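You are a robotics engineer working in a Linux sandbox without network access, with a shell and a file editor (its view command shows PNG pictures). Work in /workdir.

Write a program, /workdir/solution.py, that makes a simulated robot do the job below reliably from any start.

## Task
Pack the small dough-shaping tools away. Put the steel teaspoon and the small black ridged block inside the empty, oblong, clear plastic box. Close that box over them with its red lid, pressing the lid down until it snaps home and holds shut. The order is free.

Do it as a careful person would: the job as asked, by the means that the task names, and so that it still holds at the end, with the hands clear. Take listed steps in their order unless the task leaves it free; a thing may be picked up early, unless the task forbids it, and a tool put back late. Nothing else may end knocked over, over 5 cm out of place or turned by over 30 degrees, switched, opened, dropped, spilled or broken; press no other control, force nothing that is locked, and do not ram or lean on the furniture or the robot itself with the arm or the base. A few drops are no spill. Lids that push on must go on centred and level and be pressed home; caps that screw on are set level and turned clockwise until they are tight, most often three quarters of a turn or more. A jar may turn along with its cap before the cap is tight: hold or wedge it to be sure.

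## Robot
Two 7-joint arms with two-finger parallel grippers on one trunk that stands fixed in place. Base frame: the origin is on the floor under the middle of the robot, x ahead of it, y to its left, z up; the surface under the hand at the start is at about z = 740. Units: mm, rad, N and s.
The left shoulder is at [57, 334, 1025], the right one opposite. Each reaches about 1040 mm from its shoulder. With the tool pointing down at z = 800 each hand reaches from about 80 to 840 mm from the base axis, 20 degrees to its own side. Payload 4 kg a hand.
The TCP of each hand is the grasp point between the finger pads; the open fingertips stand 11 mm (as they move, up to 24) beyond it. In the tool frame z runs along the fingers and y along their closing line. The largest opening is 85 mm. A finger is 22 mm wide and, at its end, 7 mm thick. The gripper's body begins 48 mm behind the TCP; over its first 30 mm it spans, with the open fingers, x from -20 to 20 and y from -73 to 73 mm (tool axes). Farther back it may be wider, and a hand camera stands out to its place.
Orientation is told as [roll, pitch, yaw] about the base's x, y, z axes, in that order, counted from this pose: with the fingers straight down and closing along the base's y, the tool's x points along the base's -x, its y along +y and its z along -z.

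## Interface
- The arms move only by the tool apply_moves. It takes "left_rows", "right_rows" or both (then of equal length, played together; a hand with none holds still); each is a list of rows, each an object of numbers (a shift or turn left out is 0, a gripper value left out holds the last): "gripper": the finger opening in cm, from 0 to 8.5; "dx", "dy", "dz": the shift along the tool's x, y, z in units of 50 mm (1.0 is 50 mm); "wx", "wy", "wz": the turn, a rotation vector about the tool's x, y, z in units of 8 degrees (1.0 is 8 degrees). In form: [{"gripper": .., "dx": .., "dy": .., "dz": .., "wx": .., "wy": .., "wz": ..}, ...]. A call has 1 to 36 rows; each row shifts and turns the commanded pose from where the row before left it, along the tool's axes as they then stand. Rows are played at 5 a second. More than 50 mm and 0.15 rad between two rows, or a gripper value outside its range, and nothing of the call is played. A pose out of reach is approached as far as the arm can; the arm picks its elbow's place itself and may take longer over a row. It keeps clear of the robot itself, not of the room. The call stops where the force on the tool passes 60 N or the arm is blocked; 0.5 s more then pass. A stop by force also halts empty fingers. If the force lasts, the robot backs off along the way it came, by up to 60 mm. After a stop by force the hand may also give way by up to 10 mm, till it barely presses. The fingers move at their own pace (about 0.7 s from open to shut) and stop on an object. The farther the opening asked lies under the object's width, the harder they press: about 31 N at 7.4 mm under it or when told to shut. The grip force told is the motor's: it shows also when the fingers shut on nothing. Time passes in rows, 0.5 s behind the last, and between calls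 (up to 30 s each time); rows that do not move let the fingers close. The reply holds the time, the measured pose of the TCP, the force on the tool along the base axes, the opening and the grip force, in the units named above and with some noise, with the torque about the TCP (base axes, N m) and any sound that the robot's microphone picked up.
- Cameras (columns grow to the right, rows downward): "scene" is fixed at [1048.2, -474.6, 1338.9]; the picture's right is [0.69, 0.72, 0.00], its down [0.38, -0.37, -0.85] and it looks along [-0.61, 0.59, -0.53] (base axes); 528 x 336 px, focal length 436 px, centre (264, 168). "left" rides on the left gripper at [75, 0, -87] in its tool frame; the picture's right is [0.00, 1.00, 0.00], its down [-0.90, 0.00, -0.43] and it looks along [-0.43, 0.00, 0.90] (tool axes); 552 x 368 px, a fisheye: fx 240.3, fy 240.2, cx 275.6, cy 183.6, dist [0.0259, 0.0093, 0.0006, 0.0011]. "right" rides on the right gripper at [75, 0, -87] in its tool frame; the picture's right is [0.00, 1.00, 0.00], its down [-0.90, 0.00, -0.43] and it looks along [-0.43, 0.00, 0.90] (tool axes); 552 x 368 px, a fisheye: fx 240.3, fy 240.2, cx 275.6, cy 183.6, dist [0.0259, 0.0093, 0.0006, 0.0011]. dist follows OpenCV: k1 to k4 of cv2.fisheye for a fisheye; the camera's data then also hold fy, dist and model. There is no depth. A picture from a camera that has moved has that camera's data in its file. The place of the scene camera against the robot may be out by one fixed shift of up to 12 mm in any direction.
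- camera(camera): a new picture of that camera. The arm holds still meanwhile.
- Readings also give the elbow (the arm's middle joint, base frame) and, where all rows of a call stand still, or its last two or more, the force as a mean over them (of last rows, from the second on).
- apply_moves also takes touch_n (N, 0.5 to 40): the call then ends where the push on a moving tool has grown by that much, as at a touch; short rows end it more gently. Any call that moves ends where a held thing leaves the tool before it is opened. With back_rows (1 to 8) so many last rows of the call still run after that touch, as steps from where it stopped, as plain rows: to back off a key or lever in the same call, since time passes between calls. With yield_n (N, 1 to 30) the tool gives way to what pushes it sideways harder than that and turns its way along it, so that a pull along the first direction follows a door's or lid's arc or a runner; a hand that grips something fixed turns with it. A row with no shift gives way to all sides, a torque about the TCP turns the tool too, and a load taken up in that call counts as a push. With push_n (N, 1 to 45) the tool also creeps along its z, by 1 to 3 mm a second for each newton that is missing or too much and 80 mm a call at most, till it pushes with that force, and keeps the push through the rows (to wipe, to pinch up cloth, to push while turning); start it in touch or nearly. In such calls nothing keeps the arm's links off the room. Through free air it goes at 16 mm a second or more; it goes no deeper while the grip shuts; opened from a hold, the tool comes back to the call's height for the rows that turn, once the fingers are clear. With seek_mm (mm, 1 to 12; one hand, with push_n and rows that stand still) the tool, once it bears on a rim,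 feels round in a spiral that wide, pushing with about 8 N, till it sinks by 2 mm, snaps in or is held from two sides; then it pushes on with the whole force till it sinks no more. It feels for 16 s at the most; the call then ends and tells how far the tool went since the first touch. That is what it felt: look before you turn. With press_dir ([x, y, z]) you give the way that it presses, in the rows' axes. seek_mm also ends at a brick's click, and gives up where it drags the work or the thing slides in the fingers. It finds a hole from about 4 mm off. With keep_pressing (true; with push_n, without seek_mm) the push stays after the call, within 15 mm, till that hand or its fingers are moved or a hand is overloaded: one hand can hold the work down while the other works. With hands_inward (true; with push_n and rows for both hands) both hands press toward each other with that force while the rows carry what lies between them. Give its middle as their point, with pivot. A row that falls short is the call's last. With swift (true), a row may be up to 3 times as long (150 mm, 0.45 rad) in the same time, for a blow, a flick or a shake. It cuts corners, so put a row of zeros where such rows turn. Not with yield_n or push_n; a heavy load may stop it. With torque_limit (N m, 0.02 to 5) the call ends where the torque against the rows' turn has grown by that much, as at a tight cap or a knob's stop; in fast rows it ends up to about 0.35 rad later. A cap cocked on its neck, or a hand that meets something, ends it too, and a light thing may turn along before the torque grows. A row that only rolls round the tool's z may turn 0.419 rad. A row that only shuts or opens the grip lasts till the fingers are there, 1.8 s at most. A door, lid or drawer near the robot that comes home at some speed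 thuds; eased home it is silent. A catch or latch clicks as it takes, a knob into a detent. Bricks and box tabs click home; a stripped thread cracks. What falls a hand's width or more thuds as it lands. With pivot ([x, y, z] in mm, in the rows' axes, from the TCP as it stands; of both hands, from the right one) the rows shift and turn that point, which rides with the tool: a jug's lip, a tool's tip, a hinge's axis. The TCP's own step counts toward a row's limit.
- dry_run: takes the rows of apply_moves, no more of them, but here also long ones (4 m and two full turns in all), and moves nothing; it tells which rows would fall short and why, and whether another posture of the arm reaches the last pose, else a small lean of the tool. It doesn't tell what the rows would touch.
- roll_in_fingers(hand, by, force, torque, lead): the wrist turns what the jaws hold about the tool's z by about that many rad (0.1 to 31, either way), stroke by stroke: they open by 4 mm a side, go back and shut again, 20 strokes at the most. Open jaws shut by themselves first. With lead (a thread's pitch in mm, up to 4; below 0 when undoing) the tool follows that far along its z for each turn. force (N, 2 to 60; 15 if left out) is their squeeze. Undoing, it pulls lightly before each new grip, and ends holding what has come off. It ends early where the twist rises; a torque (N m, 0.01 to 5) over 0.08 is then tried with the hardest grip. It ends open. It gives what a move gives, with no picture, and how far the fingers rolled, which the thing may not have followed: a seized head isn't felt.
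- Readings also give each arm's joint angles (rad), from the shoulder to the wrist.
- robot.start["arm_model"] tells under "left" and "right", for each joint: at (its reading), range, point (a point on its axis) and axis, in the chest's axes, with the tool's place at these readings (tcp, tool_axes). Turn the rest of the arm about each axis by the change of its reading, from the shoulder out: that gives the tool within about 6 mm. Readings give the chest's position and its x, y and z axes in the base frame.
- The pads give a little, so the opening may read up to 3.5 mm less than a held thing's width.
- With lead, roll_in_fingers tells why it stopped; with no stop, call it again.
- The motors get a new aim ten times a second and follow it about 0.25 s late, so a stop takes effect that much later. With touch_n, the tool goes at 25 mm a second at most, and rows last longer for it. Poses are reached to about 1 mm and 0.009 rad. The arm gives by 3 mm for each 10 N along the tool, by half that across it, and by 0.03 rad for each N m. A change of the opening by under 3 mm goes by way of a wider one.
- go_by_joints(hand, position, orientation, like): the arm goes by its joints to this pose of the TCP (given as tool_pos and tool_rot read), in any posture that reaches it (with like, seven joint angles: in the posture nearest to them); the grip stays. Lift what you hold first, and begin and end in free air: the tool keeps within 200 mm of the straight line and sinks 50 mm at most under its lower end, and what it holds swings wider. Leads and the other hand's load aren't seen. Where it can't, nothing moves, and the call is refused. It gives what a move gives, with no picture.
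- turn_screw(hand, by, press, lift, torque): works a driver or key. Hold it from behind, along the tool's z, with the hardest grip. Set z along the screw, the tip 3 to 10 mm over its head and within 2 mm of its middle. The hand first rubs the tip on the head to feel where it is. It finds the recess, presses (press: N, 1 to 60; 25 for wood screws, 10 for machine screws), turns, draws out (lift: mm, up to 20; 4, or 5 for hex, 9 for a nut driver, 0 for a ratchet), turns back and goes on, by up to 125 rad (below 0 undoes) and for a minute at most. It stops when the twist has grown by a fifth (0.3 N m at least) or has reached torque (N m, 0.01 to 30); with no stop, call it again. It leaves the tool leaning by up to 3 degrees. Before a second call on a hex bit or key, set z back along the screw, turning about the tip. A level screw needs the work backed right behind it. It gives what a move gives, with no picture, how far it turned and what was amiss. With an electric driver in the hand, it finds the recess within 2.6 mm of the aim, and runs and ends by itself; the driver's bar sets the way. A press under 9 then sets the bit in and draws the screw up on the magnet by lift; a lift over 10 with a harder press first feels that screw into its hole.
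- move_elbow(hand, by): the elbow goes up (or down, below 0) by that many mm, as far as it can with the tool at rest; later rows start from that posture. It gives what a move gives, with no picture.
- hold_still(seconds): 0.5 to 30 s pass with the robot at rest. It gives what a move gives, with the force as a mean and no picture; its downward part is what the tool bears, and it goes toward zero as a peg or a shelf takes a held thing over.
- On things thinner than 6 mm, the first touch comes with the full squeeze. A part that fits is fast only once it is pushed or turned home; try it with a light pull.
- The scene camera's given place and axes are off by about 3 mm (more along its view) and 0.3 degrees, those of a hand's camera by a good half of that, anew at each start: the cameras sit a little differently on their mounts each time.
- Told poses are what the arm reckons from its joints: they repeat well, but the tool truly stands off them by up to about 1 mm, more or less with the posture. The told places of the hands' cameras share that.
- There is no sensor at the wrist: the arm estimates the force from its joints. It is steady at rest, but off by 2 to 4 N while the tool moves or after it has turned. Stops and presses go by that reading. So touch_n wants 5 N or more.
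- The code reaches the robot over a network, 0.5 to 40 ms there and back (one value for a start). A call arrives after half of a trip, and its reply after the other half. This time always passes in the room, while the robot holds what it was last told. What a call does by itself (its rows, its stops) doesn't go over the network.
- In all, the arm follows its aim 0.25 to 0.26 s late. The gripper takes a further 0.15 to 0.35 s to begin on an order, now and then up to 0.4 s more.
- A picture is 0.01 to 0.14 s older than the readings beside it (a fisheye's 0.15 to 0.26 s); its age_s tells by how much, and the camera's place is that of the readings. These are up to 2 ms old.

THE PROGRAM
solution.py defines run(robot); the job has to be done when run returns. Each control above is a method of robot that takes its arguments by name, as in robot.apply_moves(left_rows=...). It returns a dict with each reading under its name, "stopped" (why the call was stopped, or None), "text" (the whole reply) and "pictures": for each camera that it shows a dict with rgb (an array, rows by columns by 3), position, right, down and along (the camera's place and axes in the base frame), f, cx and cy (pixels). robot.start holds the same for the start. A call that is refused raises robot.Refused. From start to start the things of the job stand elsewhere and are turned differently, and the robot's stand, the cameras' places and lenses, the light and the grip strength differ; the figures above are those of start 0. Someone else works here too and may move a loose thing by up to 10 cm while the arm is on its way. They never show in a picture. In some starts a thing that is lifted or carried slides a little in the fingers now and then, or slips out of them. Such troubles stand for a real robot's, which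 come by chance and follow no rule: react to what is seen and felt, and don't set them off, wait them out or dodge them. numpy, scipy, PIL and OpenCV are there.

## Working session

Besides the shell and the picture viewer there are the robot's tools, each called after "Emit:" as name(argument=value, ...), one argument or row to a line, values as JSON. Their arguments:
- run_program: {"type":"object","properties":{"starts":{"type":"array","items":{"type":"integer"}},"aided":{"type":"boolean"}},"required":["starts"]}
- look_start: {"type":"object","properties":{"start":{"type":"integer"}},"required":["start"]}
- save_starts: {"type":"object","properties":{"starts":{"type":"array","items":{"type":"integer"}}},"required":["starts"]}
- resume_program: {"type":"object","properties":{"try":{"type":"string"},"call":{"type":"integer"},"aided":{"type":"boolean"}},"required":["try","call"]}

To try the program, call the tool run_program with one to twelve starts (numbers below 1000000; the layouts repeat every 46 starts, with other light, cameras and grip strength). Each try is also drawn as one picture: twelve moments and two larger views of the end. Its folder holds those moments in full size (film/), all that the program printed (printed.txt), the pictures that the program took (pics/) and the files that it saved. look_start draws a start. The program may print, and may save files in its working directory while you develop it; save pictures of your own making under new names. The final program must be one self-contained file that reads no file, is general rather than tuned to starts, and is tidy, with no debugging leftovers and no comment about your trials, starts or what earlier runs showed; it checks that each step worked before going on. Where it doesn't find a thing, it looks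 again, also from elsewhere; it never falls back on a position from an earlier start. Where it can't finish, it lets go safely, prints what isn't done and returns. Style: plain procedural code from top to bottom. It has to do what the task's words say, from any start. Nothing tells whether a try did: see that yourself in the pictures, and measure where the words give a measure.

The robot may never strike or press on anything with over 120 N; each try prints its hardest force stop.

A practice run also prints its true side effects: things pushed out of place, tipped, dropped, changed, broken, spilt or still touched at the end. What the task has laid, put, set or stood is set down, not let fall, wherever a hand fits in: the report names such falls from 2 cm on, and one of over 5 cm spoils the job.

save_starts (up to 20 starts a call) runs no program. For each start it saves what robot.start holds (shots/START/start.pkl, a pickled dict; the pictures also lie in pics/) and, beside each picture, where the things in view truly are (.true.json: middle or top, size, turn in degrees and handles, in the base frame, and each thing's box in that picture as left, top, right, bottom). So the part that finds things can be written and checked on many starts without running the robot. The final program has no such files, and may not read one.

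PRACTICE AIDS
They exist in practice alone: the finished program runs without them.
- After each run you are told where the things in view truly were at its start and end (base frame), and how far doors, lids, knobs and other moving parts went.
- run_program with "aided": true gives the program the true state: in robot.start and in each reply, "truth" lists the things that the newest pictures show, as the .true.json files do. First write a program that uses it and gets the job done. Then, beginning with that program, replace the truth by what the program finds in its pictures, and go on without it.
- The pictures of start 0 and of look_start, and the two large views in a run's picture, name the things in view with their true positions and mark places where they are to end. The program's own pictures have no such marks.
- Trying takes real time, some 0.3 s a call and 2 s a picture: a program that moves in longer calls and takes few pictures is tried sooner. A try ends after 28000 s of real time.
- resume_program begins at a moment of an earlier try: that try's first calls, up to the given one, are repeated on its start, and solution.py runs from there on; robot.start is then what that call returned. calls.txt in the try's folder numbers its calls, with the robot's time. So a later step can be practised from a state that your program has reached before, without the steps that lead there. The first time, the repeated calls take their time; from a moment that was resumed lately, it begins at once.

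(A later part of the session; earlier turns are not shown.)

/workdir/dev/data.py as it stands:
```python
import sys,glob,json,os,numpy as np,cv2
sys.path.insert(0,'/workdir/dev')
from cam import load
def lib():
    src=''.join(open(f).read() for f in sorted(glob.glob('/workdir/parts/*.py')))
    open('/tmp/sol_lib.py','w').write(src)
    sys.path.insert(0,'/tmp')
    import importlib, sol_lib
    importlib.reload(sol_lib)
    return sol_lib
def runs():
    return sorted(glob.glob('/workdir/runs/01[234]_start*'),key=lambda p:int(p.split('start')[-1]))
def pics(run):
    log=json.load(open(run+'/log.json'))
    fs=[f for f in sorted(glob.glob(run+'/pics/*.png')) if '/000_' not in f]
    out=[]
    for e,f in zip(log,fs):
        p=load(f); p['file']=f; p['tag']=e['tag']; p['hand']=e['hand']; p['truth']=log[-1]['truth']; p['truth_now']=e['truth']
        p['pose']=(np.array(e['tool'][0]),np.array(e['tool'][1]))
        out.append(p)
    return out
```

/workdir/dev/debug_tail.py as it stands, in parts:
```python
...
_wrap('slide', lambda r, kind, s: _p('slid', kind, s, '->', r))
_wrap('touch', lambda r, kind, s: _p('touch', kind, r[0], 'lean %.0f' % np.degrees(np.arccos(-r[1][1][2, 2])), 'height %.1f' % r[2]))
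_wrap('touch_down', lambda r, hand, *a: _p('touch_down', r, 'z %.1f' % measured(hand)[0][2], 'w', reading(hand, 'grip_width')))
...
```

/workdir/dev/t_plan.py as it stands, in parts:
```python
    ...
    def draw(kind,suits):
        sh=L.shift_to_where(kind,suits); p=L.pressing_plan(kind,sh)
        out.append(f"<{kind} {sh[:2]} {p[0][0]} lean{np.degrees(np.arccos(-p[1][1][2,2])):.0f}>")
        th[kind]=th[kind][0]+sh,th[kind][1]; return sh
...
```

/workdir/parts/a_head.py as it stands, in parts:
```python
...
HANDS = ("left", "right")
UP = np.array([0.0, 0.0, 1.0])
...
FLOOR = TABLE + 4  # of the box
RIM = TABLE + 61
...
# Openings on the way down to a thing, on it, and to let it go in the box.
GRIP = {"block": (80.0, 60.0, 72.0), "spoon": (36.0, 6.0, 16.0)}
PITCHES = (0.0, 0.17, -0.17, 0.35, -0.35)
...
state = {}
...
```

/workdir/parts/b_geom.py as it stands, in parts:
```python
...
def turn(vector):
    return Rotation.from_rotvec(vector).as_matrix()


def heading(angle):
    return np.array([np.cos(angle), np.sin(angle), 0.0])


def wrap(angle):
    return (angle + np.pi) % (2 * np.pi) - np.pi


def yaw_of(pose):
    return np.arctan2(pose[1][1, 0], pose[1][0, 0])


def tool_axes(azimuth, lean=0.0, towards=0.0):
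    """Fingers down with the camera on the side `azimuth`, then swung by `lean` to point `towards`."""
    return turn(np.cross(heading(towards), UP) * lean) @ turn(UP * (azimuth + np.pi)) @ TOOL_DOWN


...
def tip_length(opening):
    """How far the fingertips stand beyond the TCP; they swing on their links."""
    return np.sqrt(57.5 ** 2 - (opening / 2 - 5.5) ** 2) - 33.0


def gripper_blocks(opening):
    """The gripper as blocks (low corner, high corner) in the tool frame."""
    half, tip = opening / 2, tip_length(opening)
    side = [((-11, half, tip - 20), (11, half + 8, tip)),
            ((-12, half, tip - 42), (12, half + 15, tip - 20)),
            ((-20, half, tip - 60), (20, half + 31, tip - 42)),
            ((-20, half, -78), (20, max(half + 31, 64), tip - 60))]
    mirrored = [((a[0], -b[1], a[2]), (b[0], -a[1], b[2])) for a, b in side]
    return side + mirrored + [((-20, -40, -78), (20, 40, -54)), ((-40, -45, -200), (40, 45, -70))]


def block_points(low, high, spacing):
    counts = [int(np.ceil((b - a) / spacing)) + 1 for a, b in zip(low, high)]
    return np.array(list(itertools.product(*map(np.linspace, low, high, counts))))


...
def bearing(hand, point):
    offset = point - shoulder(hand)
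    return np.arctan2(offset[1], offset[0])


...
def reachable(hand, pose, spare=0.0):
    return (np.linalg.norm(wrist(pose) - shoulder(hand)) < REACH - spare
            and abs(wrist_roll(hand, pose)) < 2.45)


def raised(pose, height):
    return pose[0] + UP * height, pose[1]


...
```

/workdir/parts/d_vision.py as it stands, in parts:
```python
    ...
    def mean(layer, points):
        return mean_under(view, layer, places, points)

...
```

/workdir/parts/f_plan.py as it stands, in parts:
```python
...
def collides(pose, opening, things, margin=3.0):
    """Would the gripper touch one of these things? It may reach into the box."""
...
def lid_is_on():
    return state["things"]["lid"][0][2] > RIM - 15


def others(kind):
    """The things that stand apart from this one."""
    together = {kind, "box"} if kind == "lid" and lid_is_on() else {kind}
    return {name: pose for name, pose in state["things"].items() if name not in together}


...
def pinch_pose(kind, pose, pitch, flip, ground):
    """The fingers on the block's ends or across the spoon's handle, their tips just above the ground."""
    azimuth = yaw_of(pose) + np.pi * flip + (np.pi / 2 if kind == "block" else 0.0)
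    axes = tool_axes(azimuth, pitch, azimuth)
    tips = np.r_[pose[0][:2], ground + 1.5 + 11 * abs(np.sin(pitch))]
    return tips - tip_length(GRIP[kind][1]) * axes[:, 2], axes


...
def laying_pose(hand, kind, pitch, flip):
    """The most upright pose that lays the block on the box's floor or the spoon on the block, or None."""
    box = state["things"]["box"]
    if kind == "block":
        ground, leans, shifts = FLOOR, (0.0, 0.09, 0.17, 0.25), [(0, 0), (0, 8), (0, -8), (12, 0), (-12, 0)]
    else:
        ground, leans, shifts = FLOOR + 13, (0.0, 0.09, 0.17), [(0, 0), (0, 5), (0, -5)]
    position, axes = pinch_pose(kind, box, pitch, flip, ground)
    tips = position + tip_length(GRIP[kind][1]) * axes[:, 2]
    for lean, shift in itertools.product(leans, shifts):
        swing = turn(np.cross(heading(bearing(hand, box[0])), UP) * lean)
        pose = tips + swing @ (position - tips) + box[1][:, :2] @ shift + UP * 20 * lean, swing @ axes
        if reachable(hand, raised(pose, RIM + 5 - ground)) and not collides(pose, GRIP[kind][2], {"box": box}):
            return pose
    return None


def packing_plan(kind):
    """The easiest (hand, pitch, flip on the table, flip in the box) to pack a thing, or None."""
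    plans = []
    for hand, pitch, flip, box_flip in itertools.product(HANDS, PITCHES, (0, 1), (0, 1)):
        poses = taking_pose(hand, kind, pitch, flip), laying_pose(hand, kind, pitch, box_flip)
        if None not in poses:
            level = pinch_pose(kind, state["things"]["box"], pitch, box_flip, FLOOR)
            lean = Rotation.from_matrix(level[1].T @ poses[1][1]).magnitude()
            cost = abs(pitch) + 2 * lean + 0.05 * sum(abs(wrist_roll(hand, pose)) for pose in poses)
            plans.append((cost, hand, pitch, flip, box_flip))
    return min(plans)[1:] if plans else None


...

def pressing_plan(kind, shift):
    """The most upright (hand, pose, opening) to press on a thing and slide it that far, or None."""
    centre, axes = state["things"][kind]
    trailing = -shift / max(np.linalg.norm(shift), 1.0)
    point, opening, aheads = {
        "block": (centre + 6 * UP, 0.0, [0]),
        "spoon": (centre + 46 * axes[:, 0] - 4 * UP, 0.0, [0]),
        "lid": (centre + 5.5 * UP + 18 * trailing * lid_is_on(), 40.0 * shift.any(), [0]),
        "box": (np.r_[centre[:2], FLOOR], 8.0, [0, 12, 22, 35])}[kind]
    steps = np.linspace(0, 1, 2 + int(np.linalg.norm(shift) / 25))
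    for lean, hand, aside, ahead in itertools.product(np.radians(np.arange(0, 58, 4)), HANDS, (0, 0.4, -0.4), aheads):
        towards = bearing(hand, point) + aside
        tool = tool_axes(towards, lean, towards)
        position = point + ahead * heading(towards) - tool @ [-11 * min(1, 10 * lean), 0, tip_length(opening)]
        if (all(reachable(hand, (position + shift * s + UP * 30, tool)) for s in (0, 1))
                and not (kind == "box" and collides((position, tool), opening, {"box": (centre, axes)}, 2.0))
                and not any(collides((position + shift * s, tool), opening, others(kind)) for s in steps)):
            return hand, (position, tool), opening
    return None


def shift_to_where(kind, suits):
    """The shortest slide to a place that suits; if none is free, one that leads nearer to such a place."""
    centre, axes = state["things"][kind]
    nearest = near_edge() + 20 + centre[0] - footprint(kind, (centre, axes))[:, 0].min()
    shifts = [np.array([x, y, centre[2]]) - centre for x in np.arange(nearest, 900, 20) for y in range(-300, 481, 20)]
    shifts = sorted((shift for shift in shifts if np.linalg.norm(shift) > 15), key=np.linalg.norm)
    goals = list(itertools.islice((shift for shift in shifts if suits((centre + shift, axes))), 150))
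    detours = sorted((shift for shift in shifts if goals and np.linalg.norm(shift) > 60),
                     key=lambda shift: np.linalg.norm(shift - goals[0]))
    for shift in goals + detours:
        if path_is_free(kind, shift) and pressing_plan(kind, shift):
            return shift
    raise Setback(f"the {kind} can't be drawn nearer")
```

```bash
cd /workdir && python - <<'E'
src=open('parts/f_plan.py').read()
a=src.index('    if kind == "block":\n        ground'); b=src.index('def packing_plan')
src=src[:a]+'''    if kind == "block":
        ground, leans = FLOOR, (0.0, 0.09, 0.17, 0.25)
        shifts = [(0, 0, 0), (0, 8, 0), (0, -8, 0), (12, 0, 0), (-12, 0, 0)]
    else:
        ground, leans, shifts = FLOOR + 13, (0.0, 0.09, 0.17), [(0, 0, 1), (0, 0, 4), (0, 0, 7)]
    position, axes = pinch_pose(kind, box, pitch, flip, ground)
    tips = position + tip_length(GRIP[kind][1]) * axes[:, 2]
    for lean, shift in itertools.product(leans, shifts):
        swing = turn(np.cross(heading(bearing(hand, box[0])), UP) * lean)
        pose = tips + swing @ (position - tips) + box[1] @ shift + UP * 20 * lean, swing @ axes
        if reachable(hand, raised(pose, RIM + 5 - ground)) and not collides(pose, GRIP[kind][2], {"box": box}):
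            return pose
    return None


'''+src[b:]
a=src.index('def pressing_plan'); b=src.index('def shift_to_where')
src=src[:a]+'''def pressing_plan(kind, shift):
    """The most upright (hand, pose, opening) to press on a thing and slide it that far, or None."""
    centre, axes = state["things"][kind]
    trailing = -shift / max(np.linalg.norm(shift), 1.0)
    point, opening, aheads = {
        "block": (centre + 6 * UP, 0.0, [0]),
        "spoon": (centre + 46 * axes[:, 0] - 4 * UP, 0.0, [0]),
        "lid": (centre + 5.5 * UP + 18 * trailing * lid_is_on(), 40.0 * shift.any(), [0]),
        "box": (np.r_[centre[:2], FLOOR], 0.0, [0, 10, 20, 32, 45])}[kind]
    tips = block_points((-11, -opening / 2 - 8, tip_length(opening)), (11, opening / 2 + 8, tip_length(opening)), 99)
    steps = np.linspace(0, 1, 2 + int(np.linalg.norm(shift) / 25))
    for lean, hand, aside in itertools.product(np.radians(np.arange(0, 58, 4)), HANDS, (0, 0.4, -0.4)):
        towards = bearing(hand, point) + aside
        across = towards + wrap(2 * (yaw_of((centre, axes)) + np.pi / 2 - towards)) / 2
        tool = tool_axes(across if kind == "box" else towards, lean, towards)
        corners = tips @ tool.T
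        lowest = corners[corners[:, 2] < corners[:, 2].min() + 1].mean(0)
        for ahead in aheads:
            position = point + ahead * heading(towards) - lowest
            if (all(reachable(hand, (position + shift * s + UP * 30, tool)) for s in (0, 1))
                    and not (kind == "box" and collides((position, tool), opening, {"box": (centre, axes)}))
                    and not any(collides((position + shift * s, tool), opening, others(kind)) for s in steps)):
                return hand, (position, tool), opening
    return None


'''+src[b:]
src=src.replace('''    for shift in goals + detours:
''','''    for shift in goals + detours[:300] if pressing_plan(kind, np.zeros(3)) else []:
''')
open('parts/f_plan.py','w').write(src)
src=open('parts/b_geom.py').read()
src=src.replace('tip - 42','tip - 45')
open('parts/b_geom.py','w').write(src)
src=open('parts/a_head.py').read()
src=src.replace('(36.0, 6.0, 16.0)','(36.0, 6.0, 14.0)')
open('parts/a_head.py','w').write(src)
E
sed -i 's/np.arccos(-p\[1\]\[1\]\[2,2\])/np.arccos(min(1,-p[1][1][2,2]))/' dev/t_plan.py; sed -i 's/np.arccos(-r\[1\]\[1\]\[2, 2\])/np.arccos(min(1,-r[1][1][2, 2]))/' dev/debug_tail.py; python dev/t_plan.py
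```

```text
0 block:l p0.0 l0.00 spoon:l p0.0 l0.00 lid:r 0.2s
1 block:l p0.0 l0.00 spoon:l p0.0 l0.00 lid:r 0.1s
2 block:r p0.35 l0.00 <spoon [-77.  -5.] l lean8> spoon:l p0.0 l0.00 lid:r 0.2s
3 <box [-87.  15.] l lean16> <block [-181.  330.] l lean48> block:l p0.0 l0.00 <spoon [-230.  124.] l lean32> spoon:l p0.0 l0.00 <lid [-91.  50.] r lean0> lid:l 1.1s
4 block:l p0.35 l0.00 spoon:l p0.0 l0.00 <lid [-131.  150.] r lean4> lid:l 0.3s
5 block:l p0.17 l0.00 spoon:l p0.17 l0.00 <lid [-51.   0.] r lean8> lid:r 0.4s
6 <block [-192.   18.] l lean32> block:l p0.0 l0.00 spoon:l p0.17 l0.00 lid:r 0.3s
7 block:l p0.17 l0.00 spoon:l p0.0 l0.00 lid:r 0.1s
8 block:l p0.0 l0.00 spoon:l p0.17 l0.00 <lid [-71.  60.] r lean0> lid:l 0.3s
9 SETBACK the box can't be drawn nearer 0.2s
10 <box [-168.  -48.] l lean28> block:l p0.0 l0.00 <spoon [ 5. 42.] l lean0> spoon:l p0.0 l0.00 lid:r 0.5s
11 block:l p0.35 l0.00 spoon:l p0.0 l0.17 <lid [ 89. 130.] r lean24> <lid [-20. 140.] r lean28> <lid [-100.  200.] l lean28> lid:l 0.9s
12 block:l p0.35 l0.00 spoon:l p0.35 l0.00 <lid [-11.  80.] r lean8> <lid [  0. -80.] r lean8> <lid [ 0. 80.] r lean8> <lid [  0. -80.] r lean8> 0.4s
13 <block [-284.  116.] l lean56> block:l p0.17 l0.09 <spoon [ -83. -379.] l lean0> spoon:r p0.0 l0.17 lid:r 0.4s
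14 <block [-161.  -23.] l lean24> block:l p0.0 l0.00 spoon:l p0.0 l0.00 lid:r 0.3s
15 <block [-176.  -61.] l lean28> block:l p0.0 l0.00 spoon:l p0.0 l0.00 <lid [-131.  100.] r lean8> lid:l 0.4s
16 <block [-242. -232.] l lean32> block:l p0.0 l0.00 <spoon [-39.  65.] l lean4> spoon:l p0.0 l0.00 <lid [-111.  110.] r lean0> lid:l 0.8s
17 <block [-160.  133.] l lean24> block:l p0.17 l0.09 spoon:l p0.0 l0.17 <lid [-131.  100.] r lean8> lid:l 0.5s
18 block:r p0.0 l0.00 spoon:l p0.35 l0.00 lid:r 0.2s
19 <block [-233.  152.] l lean48> block:l p0.0 l0.00 spoon:l p0.0 l0.00 lid:r 0.2s
20 block:l p0.0 l0.00 spoon:l p0.0 l0.00 lid:r 0.1s
21 block:l p0.17 l0.00 spoon:l p0.0 l0.00 lid:r 0.1s
22 <block [-229.   94.] l lean32> block:l p0.0 l0.00 spoon:l p0.0 l0.00 <lid [-71.  70.] r lean0> lid:l 0.9s
23 block:l p0.0 l0.00 spoon:l p0.35 l0.00 <lid [-71.  70.] r lean0> lid:l 0.3s
24 block:l p0.17 l0.00 spoon:l p0.17 l0.00 <lid [-71.  60.] r lean0> lid:l 0.3s
25 SETBACK the box can't be drawn nearer 0.2s
26 <box [-48.  23.] l lean8> block:l p0.0 l0.00 spoon:l p0.0 l0.00 <lid [-131.  100.] r lean8> lid:l 0.4s
27 <block [-117.   19.] l lean20> block:l p0.0 l0.17 <spoon [-108.   35.] l lean24> spoon:l p0.17 l0.00 <lid [-51. -40.] r lean8> lid:r 0.5s
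28 block:l p0.35 l0.00 spoon:l p0.0 l0.00 <lid [-131.  150.] r lean4> lid:l 0.2s
29 SETBACK the box can't be drawn nearer 0.2s
```

```bash
cd /workdir && cat build.sh && wc -l parts/*.py dev/*.py && cat parts/a_head.py parts/b_geom.py parts/c_motion.py
```

```text
#!/bin/bash
cd /workdir; cat parts/*.py > solution.py
[ "$1" = debug ] && cat dev/debug_tail.py >> solution.py
python -c "import ast;ast.parse(open('/workdir/solution.py').read())" && wc -l solution.py
   52 parts/a_head.py
   90 parts/b_geom.py
  125 parts/c_motion.py
  198 parts/d_vision.py
   88 parts/e_look.py
  182 parts/f_plan.py
  236 parts/g_task.py
   70 dev/base.py
   25 dev/cam.py
  227 dev/collect.py
   21 dev/data.py
   51 dev/debug_tail.py
   14 dev/mont.py
   11 dev/ov.py
   20 dev/show.py
   26 dev/t_fit.py
   25 dev/t_loc.py
   40 dev/t_plan.py
   35 dev/t_search.py
    8 dev/z.py
 1544 total
"""Pack the teaspoon and the ridged block into the clear box and snap its red lid shut.

The hand cameras find the things. What lies out of reach is drawn nearer under a fingertip; a box
that was drawn nearer is slid back once it is shut. The lid is held by its tab, hooked over the
box's near end, swung level and pressed home. Every step is checked and, if need be, tried again.

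Lengths are mm and angles rad, in the base frame. A pose is (position, rotation matrix).
"""
import functools
import itertools

import cv2
import numpy as np
from scipy import ndimage, optimize
from scipy.spatial.transform import Rotation

HANDS = ("left", "right")
UP = np.array([0.0, 0.0, 1.0])
TOOL_DOWN = np.diag([-1.0, 1.0, -1.0])
CAMERA_AT = np.array([75.0, 0.0, -87.0])
WRIST_TO_TCP = 309.5
REACH = 722.0  # shoulder to wrist, with the elbow still a little bent
OPEN = 85.0
REST = {"left": (480.0, 380.0, 1000.0), "right": (480.0, -330.0, 1000.0)}
EASY_POSTURE = [0.0, 0.5, 0.0, 1.4, 0.0, 1.3, 0.0]

TABLE = 740.0
FLOOR = TABLE + 4  # of the box
RIM = TABLE + 61
SHUT_TOP = RIM + 6.5  # the lid's top when it is home
TRAVEL_Z = 860.0
AREA = ((420.0, 1120.0), (-480.0, 720.0))  # where things are looked for: x range, y range

# Footprints (length, width, corner radius), tops, and the heights of the things' own frames.
SHAPE = {"block": (60, 28, 2), "spoon": (140, 29, 14), "lid": (170, 98, 27), "box": (161, 89, 23)}
TOP = {"block": TABLE + 13, "spoon": TABLE + 14, "lid": TABLE + 27, "box": RIM}
HEIGHT = {"block": TABLE + 7, "spoon": TABLE + 7, "lid": TABLE + 13, "box": RIM}
LEAST_LIKENESS = {"block": 0.75, "spoon": 0.65, "lid": 0.6, "box": 0.25}

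# Openings on the way down to a thing, on it, and to let it go in the box.
GRIP = {"block": (80.0, 60.0, 72.0), "spoon": (36.0, 6.0, 14.0)}
PITCHES = (0.0, 0.17, -0.17, 0.35, -0.35)
TAB_WIDTH = 50.0
LID_IN_HAND = np.array([93.9, 0.0, 9.3])  # the lid's middle in the tool frame

state = {}


class Setback(Exception):
    """A step did not work this time."""


# ---------------------------------------------------------------- geometry

def turn(vector):
    return Rotation.from_rotvec(vector).as_matrix()


def heading(angle):
    return np.array([np.cos(angle), np.sin(angle), 0.0])


def wrap(angle):
    return (angle + np.pi) % (2 * np.pi) - np.pi


def yaw_of(pose):
    return np.arctan2(pose[1][1, 0], pose[1][0, 0])


def tool_axes(azimuth, lean=0.0, towards=0.0):
    """Fingers down with the camera on the side `azimuth`, then swung by `lean` to point `towards`."""
    return turn(np.cross(heading(towards), UP) * lean) @ turn(UP * (azimuth + np.pi)) @ TOOL_DOWN


def swing_and_azimuth(axes):
    """The inverse of tool_axes: the swing as a rotation vector, and the camera's azimuth."""
    normal = np.cross(-UP, axes[:, 2])
    size = np.linalg.norm(normal)
    swing = normal * np.arctan2(size, -axes[2, 2]) / max(size, 1e-9)
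    camera_side = turn(-swing) @ axes[:, 0]
    return swing, np.arctan2(camera_side[1], camera_side[0])


def tip_length(opening):
    """How far the fingertips stand beyond the TCP; they swing on their links."""
    return np.sqrt(57.5 ** 2 - (opening / 2 - 5.5) ** 2) - 33.0


def gripper_blocks(opening):
    """The gripper as blocks (low corner, high corner) in the tool frame."""
    half, tip = opening / 2, tip_length(opening)
    side = [((-11, half, tip - 20), (11, half + 8, tip)),
            ((-12, half, tip - 45), (12, half + 15, tip - 20)),
            ((-20, half, tip - 60), (20, half + 31, tip - 45)),
            ((-20, half, -78), (20, max(half + 31, 64), tip - 60))]
    mirrored = [((a[0], -b[1], a[2]), (b[0], -a[1], b[2])) for a, b in side]
    return side + mirrored + [((-20, -40, -78), (20, 40, -54)), ((-40, -45, -200), (40, 45, -70))]


def block_points(low, high, spacing):
    counts = [int(np.ceil((b - a) / spacing)) + 1 for a, b in zip(low, high)]
    return np.array(list(itertools.product(*map(np.linspace, low, high, counts))))


@functools.lru_cache
def gripper_points(opening):
    return np.concatenate([block_points(low, high, 6.0) for low, high in gripper_blocks(opening)])


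def shoulder(hand):
    return state["shoulder"][hand]


def bearing(hand, point):
    offset = point - shoulder(hand)
    return np.arctan2(offset[1], offset[0])


def wrist(pose):
    return pose[0] - WRIST_TO_TCP * pose[1][:, 2]


def wrist_roll(hand, pose):
    """The roll of the hand against its arm: 0 with the camera facing away from the shoulder."""
    return wrap(swing_and_azimuth(pose[1])[1] - bearing(hand, wrist(pose)))


def reachable(hand, pose, spare=0.0):
    return (np.linalg.norm(wrist(pose) - shoulder(hand)) < REACH - spare
            and abs(wrist_roll(hand, pose)) < 2.45)


def raised(pose, height):
    return pose[0] + UP * height, pose[1]


def apart(one, other):
    """How far two places of an oblong thing differ, its turn counted in."""
    return np.linalg.norm((one[0] - other[0])[:2]) + 25 * abs(wrap(2 * (yaw_of(one) - yaw_of(other))))


# ---------------------------------------------------------------- motion

def reading(hand, name):
    return np.array(state["reply"][f"{hand}_{name}"], float)


def measured(hand):
    axes = Rotation.from_euler("xyz", reading(hand, "tool_rot")).as_matrix() @ TOOL_DOWN
    return reading(hand, "tool_pos"), axes


def rows_between(start, end, step, angle):
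    spin = Rotation.from_matrix(start[1].T @ end[1]).as_rotvec()
    count = int(max(1, np.ceil(np.linalg.norm(end[0] - start[0]) / step),
                    np.ceil(np.linalg.norm(spin) / angle)))
    rows = []
    for i in range(count):
        shift = (start[1] @ turn(spin * i / count)).T @ (end[0] - start[0])
        values = np.r_[shift / 50, spin / np.radians(8)] / count
        rows.append(dict(zip(("dx", "dy", "dz", "wx", "wy", "wz"), values.tolist())))
    return rows


def follow(hand, poses, step=40.0, angle=0.14, **options):
    """Move straight from pose to pose. Returns why the hand stopped short, or None."""
    stops = [state["aim"][hand]] + list(poses)
    rows = [row for a, b in zip(stops, stops[1:]) for row in rows_between(a, b, step, angle)]
    state["aim"][hand] = stops[-1]
    for first in range(0, len(rows), 36):
        state["reply"] = state["robot"].apply_moves(**{f"{hand}_rows": rows[first:first + 36]}, **options)
        if state["reply"]["stopped"]:
            state["aim"][hand] = measured(hand)
            return state["reply"]["stopped"]
    return None


def move(hand, poses, step=40.0):
    """Move straight from pose to pose; a Setback if the hand doesn't get there."""
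    stopped = follow(hand, poses, step)
    if stopped or np.linalg.norm(measured(hand)[0] - poses[-1][0]) > 12:
        state["aim"][hand] = measured(hand)
        raise Setback(f"the {hand} hand stopped short: {stopped or 'out of reach'}")


def touch_down(hand, pose, above, below=0.0):
    """Go down to a pose, the last stretch by feel. Returns how far above it the hand met something, or None."""
    move(hand, [raised(pose, above)], step=20.0)
    if follow(hand, [raised(pose, -below)], step=4.0, touch_n=5):
        return measured(hand)[0][2] - pose[0][2]
    return None


def set_opening(hand, opening):
    if state["opening"][hand] != opening:
        state["reply"] = state["robot"].apply_moves(**{f"{hand}_rows": [{"gripper": opening / 10}]})
        state["opening"][hand] = None if state["reply"]["stopped"] else opening
        if state["reply"]["stopped"]:
            state["aim"][hand] = measured(hand)


def within_reach(hand, pose):
    """The pose, drawn level towards the shoulder as far as the arm needs."""
    offset = wrist(pose) - shoulder(hand)
    level = np.hypot(*offset[:2])
    excess = max(0.0, level - np.sqrt((REACH + 4) ** 2 - offset[2] ** 2))
    return pose[0] - excess * offset * [1, 1, 0] / level, pose[1]


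def rise(hand):
    move(hand, [raised(state["aim"][hand], 62)], step=15.0)


def go_over(hand, goal, height, step):
    """Go over the things to a pose, rolling the wrist the way round that its joint allows."""
    start = state["aim"][hand]
    joints = reading(hand, "joint angles")
    roll = (joints[6] + joints[4] * np.cos(joints[5])) * (1 if hand == "right" else -1)
    swing_a, azimuth_a = swing_and_azimuth(start[1])
    expected = bearing(hand, wrist(start)) + roll
    azimuth_a = expected + wrap(azimuth_a - expected)
    swing_b = swing_and_azimuth(goal[1])[0]
    azimuth_b = bearing(hand, wrist(goal)) + wrist_roll(hand, goal)
    a, b = (p + UP * max(0.0, height - p[2]) for p in (start[0], goal[0]))
    count = 1 + int(max(np.linalg.norm(b - a) / step,
                        np.hypot(azimuth_b - azimuth_a, np.linalg.norm(swing_b - swing_a)) / 0.13))
    way = [within_reach(hand, (a + (b - a) * s,
                               turn(swing_a + (swing_b - swing_a) * s)
                               @ tool_axes(azimuth_a + (azimuth_b - azimuth_a) * s)))
           for s in np.linspace(0, 1, count + 1)]
    move(hand, way + [goal], step=step + 5)


def rest(hand):
    """Draw a hand back, and out of the shoulder's reversed posture, which shortens its reach."""
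    pose = np.array(REST[hand]), tool_axes(0.0)
    go_over(hand, pose, TRAVEL_Z, 40.0)
    if reading(hand, "joint angles")[1] < 0:
        state["reply"] = state["robot"].go_by_joints(hand=hand, position=list(REST[hand]),
                                                     orientation=[0.0, 0.0, np.pi], like=EASY_POSTURE)
        state["aim"][hand] = measured(hand)
    state["busy"].discard(hand)


def travel(hand, goal, height=TRAVEL_Z, step=40.0):
    """Bring a hand to a pose, with the other one out of its way."""
    for other in state["busy"] - {hand}:
        rest(other)
    state["busy"].add(hand)
    go_over(hand, goal, height, step)


def view_pose(hand, target, distance, azimuth, sight):
    """The most upright pose from which the camera sees the target along `sight` (tool axes), or None."""
    towards = bearing(hand, target)
    sight = np.array(sight) / np.linalg.norm(sight)
    for lean in np.radians(np.arange(0, 61, 3)):
        axes = tool_axes(towards if azimuth is None else azimuth, lean, towards)
        position = target - axes @ (sight * distance + CAMERA_AT)
        back = -axes @ sight
        pose = position + back * max(0.0, 850 - position[2]) / max(back[2], 0.5), axes
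        if reachable(hand, pose) and pose[0][2] > 849:
            return pose
    return None
```

```bash
cd /workdir && cat parts/d_vision.py parts/e_look.py
```

```text
# ---------------------------------------------------------------- pictures

def project(picture, points):
    """Pixels (column, row) of base-frame points in a fisheye picture."""
    offset = points - picture["position"]
    x, y, z = (offset @ np.array(picture[axis]) for axis in ("right", "down", "along"))
    radius = np.hypot(x, y) + 1e-9
    angle = np.arctan2(radius, z)
    scale = angle * np.polyval([*picture["dist"][::-1], 1.0], angle ** 2) / radius
    return np.stack([picture["cx"] + picture["f"] * x * scale,
                     picture["cy"] + picture["fy"] * y * scale], -1).astype(np.float32)


def clear_pixels(picture, pose, opening):
    """The part of a hand's picture that lies inside the lens circle and off the gripper."""
    clear = np.zeros(picture["rgb"].shape[:2], np.uint8)
    cv2.circle(clear, (int(picture["cx"]), int(picture["cy"])), int(1.11 * picture["f"]), 1, -1)
    for low, high in gripper_blocks(opening)[:-1]:
        pixels = project(picture, pose[0] + block_points(low, high, 10) @ pose[1].T)
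        cv2.fillConvexPoly(clear, cv2.convexHull(pixels.astype(np.int32)), 0)
    return cv2.erode(clear, np.ones((9, 9), np.uint8))


def plan_view(picture, height, area=AREA, cell=2.0):
    """The picture laid flat at a height: log colours, and where they are valid. Rows run along x."""
    x, y = np.meshgrid(np.arange(*area[0], cell), np.arange(*area[1], cell), indexing="ij")
    pixels = project(picture, np.stack([x, y, np.full_like(x, height)], -1))
    colours = cv2.remap(np.log(picture["rgb"].astype(np.float32) + 4), pixels, None, cv2.INTER_LINEAR)
    return colours, cv2.remap(picture["clear"], pixels, None, cv2.INTER_NEAREST) > 0


def table_colours(picture):
    """The log colour of the bare wood, and how much lighter the white mat is."""
    colours, valid = plan_view(picture, TABLE, cell=4.0)
    samples = cv2.blur(colours, (3, 3))[30:-20][valid[30:-20]]
    red, light, blue = samples.T
    brown = (red - blue > 0.18) & (red - light < 0.5) & (light < np.log(150))
    wood = np.median(light[brown]) + np.median((samples - light[:, None])[brown], axis=0)
    white = (light > wood[1] + 0.8) & (red - blue < 0.25)
    return wood, np.percentile(light[white], 60) - wood[1] if white.sum() > 300 else 1.1


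def ramp(values, low, high):
    return np.clip((values - low) / (high - low), 0, 1).astype(np.float32)


def disc(diameter, cell):
    return cv2.getStructuringElement(cv2.MORPH_ELLIPSE, (2 * int(diameter / cell / 2) + 1,) * 2)


def layers(picture, height, area=AREA, cell=2.0):
    """Plan views, each from 0 to 1, of what the picture shows at a height."""
    colours, valid = plan_view(picture, height, area, cell)
    red, light, blue = np.moveaxis(colours - picture["wood"], -1, 0).astype(np.float32)
    grey = ramp(cv2.GaussianBlur(blue - red, None, 1.2 / cell), 0.08, 0.25)
    reds = ramp(red - light, 0.2, 0.5)
    wood = (1 - grey) * ramp(cv2.GaussianBlur(red - light, None, 1.2 / cell), 0.22, 0.1) * ramp(light, 0.8, 0.5)
    level = np.maximum(cv2.morphologyEx(light, cv2.MORPH_CLOSE, disc(30, cell)), picture["mat"] - 0.12)
    mat = grey * ramp(light - level, -0.3, -0.08)
    white = cv2.morphologyEx(cv2.morphologyEx(mat, cv2.MORPH_OPEN, disc(10, cell)), cv2.MORPH_CLOSE, disc(16, cell))
    white = cv2.dilate(white, disc(8, cell))
    border = white * cv2.dilate(wood, disc(8, cell))
    thing = np.clip(1 - wood - mat * white - border, 0, 1)
    ridge = cv2.morphologyEx(cv2.GaussianBlur(light, None, 1.0 / cell), cv2.MORPH_TOPHAT, disc(12, cell))
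    pale = ramp(light - picture["mat"], -0.35, -0.2)
    found = dict(seen=np.ones_like(light), red=reds, thing=thing, steel=np.minimum(thing, grey) * (1 - reds), pale=pale, wood=wood, grey=grey,
                 rim=(1 - pale) * grey * ramp(ridge, 0.01, 0.08),
                 olive=ramp(cv2.GaussianBlur(2 * light - red - blue, None, 6 / cell), 0.02, 0.06))
    found = {name: (layer * valid).astype(np.float32) for name, layer in found.items()}
    return dict(found, corner=np.array([area[0][0], area[1][0]]), cell=cell)


# ---------------------------------------------------------------- finding things

def outline(length, width, radius, count=48):
    """Points evenly spread round a rounded oblong, and its outward normals there."""
    angles = np.concatenate([np.linspace(q, q + 1, 12) for q in range(4)] + [[4]]) * np.pi / 2
    normals = np.c_[np.cos(angles), np.sin(angles)]
    corners = np.r_[np.repeat([[1, 1], [-1, 1], [-1, -1], [1, -1]], 12, axis=0), [[1, 1]]]
    points = corners * [length / 2 - radius, width / 2 - radius] + radius * normals
    along = np.r_[0, np.cumsum(np.linalg.norm(np.diff(points, axis=0), axis=1))]
    even = (np.arange(count) + 0.5) * along[-1] / count
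    return [np.c_[np.interp(even, along, v[:, 0]), np.interp(even, along, v[:, 1])] for v in (points, normals)]


def lattice(length, width, columns, rows, middle=0.0):
    return np.array(list(itertools.product(np.linspace(-length / 2, length / 2, columns) + middle,
                                           np.linspace(-width / 2, width / 2, rows))))


def mean_under(view, layer, places, points):
    """The mean of a layer under a shape's points, for each place (x, y, yaw) of that shape."""
    x, y, yaw = np.asarray(places, np.float32).T[:, :, None]
    u, v = points.astype(np.float32).T
    rows = (x - view["corner"][0] + u * np.cos(yaw) - v * np.sin(yaw)) / view["cell"]
    columns = (y - view["corner"][1] + u * np.sin(yaw) + v * np.cos(yaw)) / view["cell"]
    return cv2.remap(view[layer], columns.astype(np.float32), rows.astype(np.float32), cv2.INTER_LINEAR).mean(1)


def likeness(kind, view, places):
    """How well a kind of thing fits each place: about 1 at best."""
    def mean(layer, points):
        return mean_under(view, layer, places, points)

    def crowded(layer, points):
        return mean(layer, points) + 1 - mean("seen", points)

    if kind == "block":
        return mean("steel", lattice(52, 20, 7, 3)) - 1.5 * crowded("thing", outline(74, 42, 8, 24)[0])
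    if kind == "spoon":
        bowl = mean("steel", outline(34, 18, 9, 10)[0] + [46, 0])
        handle = np.minimum(mean("steel", lattice(30, 0, 5, 1, -50)), mean("steel", lattice(35, 0, 5, 1, -5)))
        around = np.r_[lattice(85, 26, 6, 2, -32), lattice(75, 44, 4, 2, -32), lattice(24, 44, 3, 2, 46)]
        ends = np.maximum(mean("thing", lattice(8, 6, 2, 2, -84)), mean("thing", lattice(8, 12, 2, 2, 84)))
        return (0.7 * np.sqrt(bowl * np.minimum(1, 1.6 * handle)) + 0.3 * handle * bowl
                - 1.5 * crowded("thing", around) - 0.3 * ends)
    if kind == "lid":
        return (mean("red", outline(160, 88, 18, 32)[0]) * mean("red", lattice(110, 40, 4, 2))
                - crowded("red", outline(182, 110, 28, 32)[0]))
    rim, inside = outline(158, 86, 20)[0], lattice(130, 60, 6, 3)
    ring = mean("rim", rim) - 0.5 * (mean("rim", outline(144, 72, 14)[0]) + mean("rim", outline(172, 100, 26)[0]))
    return (ring / np.maximum(mean("seen", rim) - mean("pale", rim), 0.5)
            * (1 - mean("seen", inside) + mean("grey", inside)) ** 3
            * ramp(mean("wood", outline(190, 118, 35, 24)[0]), -0.1, 0.2))


def search(kind, picture, area, height):
    """The best likeness of a thing in a picture, and its place (x, y, yaw)."""
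    layer, core, full_turn = {"block": ("steel", 16, np.pi), "spoon": ("steel", 3, 2 * np.pi),
                              "lid": ("red", 50, np.pi), "box": ("grey", 50, np.pi)}[kind]
    view = layers(picture, height, area)
    likely = cv2.blur(view[layer], (1 + core // 2,) * 2) > (0.3 if kind == "spoon" else 0.7)
    spots = (np.argwhere(likely[::2, ::2]) * 2 * view["cell"] + view["corner"])[:30000]
    if not len(spots):
        return 0.0, None
    yaws = np.arange(0, full_turn, np.radians(5))
    scores = np.array([likeness(kind, view, np.c_[spots, np.full(len(spots), yaw)]) for yaw in yaws])
    best_yaw, best_spot = np.unravel_index(np.argmax(scores), scores.shape)
    place = np.r_[spots[best_spot], yaws[best_yaw]]
    steps = np.array(list(itertools.product(range(-3, 4), repeat=3))) * [1, 1, 0.02]
    scores = likeness(kind, view, place + steps)
    weights = np.exp((scores - scores.max()) / 0.02)
    return float(scores.max()), place + weights @ steps / weights.sum()


def fit_edges(kind, picture, pose):
    """Move the pose of the lid or the box till its outline lies on the picture's edges.

    Returns the pose and the share of the outline that was found there.
    """
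    top, bottom, contrast, tilt_cost = {"lid": (5.0, -8.5, 0.08, 10.0), "box": (0.0, -2.0, 0.04, 1e4)}[kind]
    points, normals = (np.c_[v, np.zeros(96)] for v in outline(*SHAPE[kind], 96))
    red, green, _ = np.moveaxis(picture["rgb"] / np.exp(picture["wood"]), -1, 0).astype(np.float32)
    signal = red - green if kind == "lid" else green
    costs = np.array([0.1, 0.1, 0.1 if kind == "lid" else 1.0, tilt_cost, tilt_cost, 1.0])
    centre, axes = pose
    for span in (9, 9, 5, 3, 3):
        eye = (picture["position"] - centre) @ axes
        facing = np.sum((eye - points) * normals, axis=1)
        edge = points + np.outer(np.where(facing > 0, bottom, top), UP)
        across = normals - np.outer(facing / (eye[2] - edge[:, 2]), UP)
        levers = np.c_[across, np.cross(edge, across)]
        offsets = np.arange(-span - 1, span + 1.1, 0.25)
        pixels = project(picture, centre + (edge[:, None] + offsets[:, None] * normals[:, None]) @ axes.T)
        profiles = cv2.remap(signal, pixels, None, cv2.INTER_CUBIC)
        slopes = -4 * ndimage.gaussian_filter1d(profiles, 3, axis=1, order=1)[:, 4:-4]
        found = offsets[4:-4][slopes.argmax(1)]
        good = cv2.remap(picture["clear"], pixels, None, cv2.INTER_NEAREST).all(1) & (slopes.max(1) > contrast)
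        if good.sum() < 20:
            return pose, 0.0
        step = optimize.least_squares(lambda s: np.r_[levers[good] @ s - found[good], s * costs],
                                      np.zeros(6), loss="cauchy", f_scale=span / 6, x_scale="jac").x
        centre, axes = centre + axes @ step[:3], axes @ turn(step[3:])
    return (centre, axes), float(np.mean(good * np.exp(-(levers @ step - found) ** 2)))


def locate(kind, picture, area=AREA):
    """The likeness and the pose of a thing in a picture; the pose is None where it isn't seen."""
    heights = [HEIGHT[kind]] + ([RIM] if kind == "lid" else [])
    above = 4.0 if kind == "lid" else 0.0
    score, place, height = max((search(kind, picture, area, h + above) + (h,) for h in heights),
                               key=lambda found: found[0])
    if score < LEAST_LIKENESS[kind]:
        return score, None
    pose = np.r_[place[:2], height], turn(UP * place[2])
    if kind in ("lid", "box"):
        pose, share = fit_edges(kind, picture, pose)
        if share < 0.25:
            return score, None
    if kind == "box":
        pose = np.r_[pose[0][:2], RIM], turn(UP * yaw_of(pose))
    if kind == "lid":
        # The lid's x runs from the tab to the far end; on the table the tab props its own end up.
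        lying = height < RIM or "lid" not in state["things"]
        if pose[1][:, 0] @ (UP if lying else -state["things"]["lid"][1][:, 0]) > 0:
            pose = pose[0], pose[1] @ turn(UP * np.pi)
        pose = np.r_[pose[0][:2], height], turn(UP * yaw_of(pose)) @ turn([0, 0.055 * (height < RIM), 0])
    return score, pose


# ---------------------------------------------------------------- looking

def look(hand):
    """A new picture from a hand. What it shows of the bare table goes into the chart."""
    state["reply"] = state["robot"].camera(camera=hand)
    picture = dict(state["reply"]["pictures"][hand])
    picture["position"] = np.array(picture["position"], float)
    picture["clear"] = clear_pixels(picture, measured(hand), float(reading(hand, "grip_width")))
    picture["wood"], picture["mat"] = table_colours(picture)
    view = layers(picture, TABLE)
    chart = state.setdefault("chart", dict(corner=view["corner"], cell=view["cell"], bare=0.0, wood=0.0, seen=0.0))
    chart["bare"] = np.maximum(chart["bare"], cv2.medianBlur(view["seen"] - view["thing"], 5))
    chart["wood"] = chart["wood"] + view["wood"] * (1 - view["olive"])
    chart["seen"] = chart["seen"] + view["seen"]
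    return picture


def near_edge():
    """The x at which the table begins."""
    chart = state["chart"]
    share = chart["wood"][:, 100:-100].sum(1) / (chart["seen"][:, 100:-100].sum(1) + 50)
    return chart["corner"][0] + chart["cell"] * np.argmax(share > 0.7 * share.max())


def survey(kinds):
    """Look over the whole table for these things, and again from elsewhere while one is missing."""
    best = {}
    for lanes, height in (({"right": -170, "left": 300}, 1000), ({"left": 450, "right": -20}, 940),
                          ({"right": -300, "left": 130}, 940)):
        for hand, y in lanes.items():
            for x, lean in ((600, 0.0), (720, 0.17), (820, 0.42)):
                travel(hand, within_reach(hand, (np.array([x, y, height], float), tool_axes(0.0, lean))))
                set_opening(hand, OPEN)
                picture = look(hand)
                for kind in kinds:
                    score, pose = locate(kind, picture)
                    if pose is not None:
                        score -= 0.0003 * np.linalg.norm((pose[0] - picture["position"])[:2])
                        best[kind] = max(best.get(kind, (-1, None)), (score, pose), key=lambda found: found[0])
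        state["things"].update({kind: found[1] for kind, found in best.items()})
        if len(best) == len(kinds):
            return True
    raise Setback("can't find the " + " or the ".join(kind for kind in kinds if kind not in best))


def spot(kind, picture):
    """The thing's pose in a picture, near where it was last seen; None if it isn't there."""
    before = state["things"][kind]
    x, y, _ = before[0]
    pose = locate(kind, picture, ((x - 220, x + 220), (y - 220, y + 220)))[1]
    if pose is not None and kind in ("block", "box") and pose[1][:, 0] @ before[1][:, 0] < 0:
        return pose[0], pose[1] @ turn(UP * np.pi)
    return pose


def look_closely(hand, kind, azimuth=None):
    """Note where a thing is now. True if a close view showed it about where it was thought to be."""
    before = state["things"][kind]
    sight = (-0.35, 0.0, 1.0) if kind in GRIP else (-0.2, 0.0, 1.0)
    for distance, side in ((210, azimuth), (300, None)):
        pose = view_pose(hand, before[0], distance, side, sight)
        if pose is not None:
            travel(hand, pose)
            set_opening(hand, OPEN)
            found = spot(kind, look(hand))
            if found is not None:
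                state["things"][kind] = found
                return distance == 210 and apart(before, found) < 35
    survey([kind])
    return False


def measure(hand, kind):
    """Place the lid or the box finely: two opposite views cancel the camera's own offset."""
    towards = bearing(hand, state["things"][kind][0])
    side = np.copysign(np.pi / 2, wrist_roll(hand, state["aim"][hand]))
    views = []
    for azimuth in (towards + side, towards - side):
        if not look_closely(hand, kind, azimuth):
            raise Setback(f"the {kind} is not where it was")
        views.append(state["things"][kind])
    (centre, axes), (other_centre, other_axes) = views
    spin = Rotation.from_matrix(axes.T @ other_axes).as_rotvec()
    if np.linalg.norm(centre - other_centre) > 12 or np.linalg.norm(spin) > 0.08:
        raise Setback(f"the two views of the {kind} disagree")
    state["things"][kind] = (centre + other_centre) / 2, axes @ turn(spin / 2)
```

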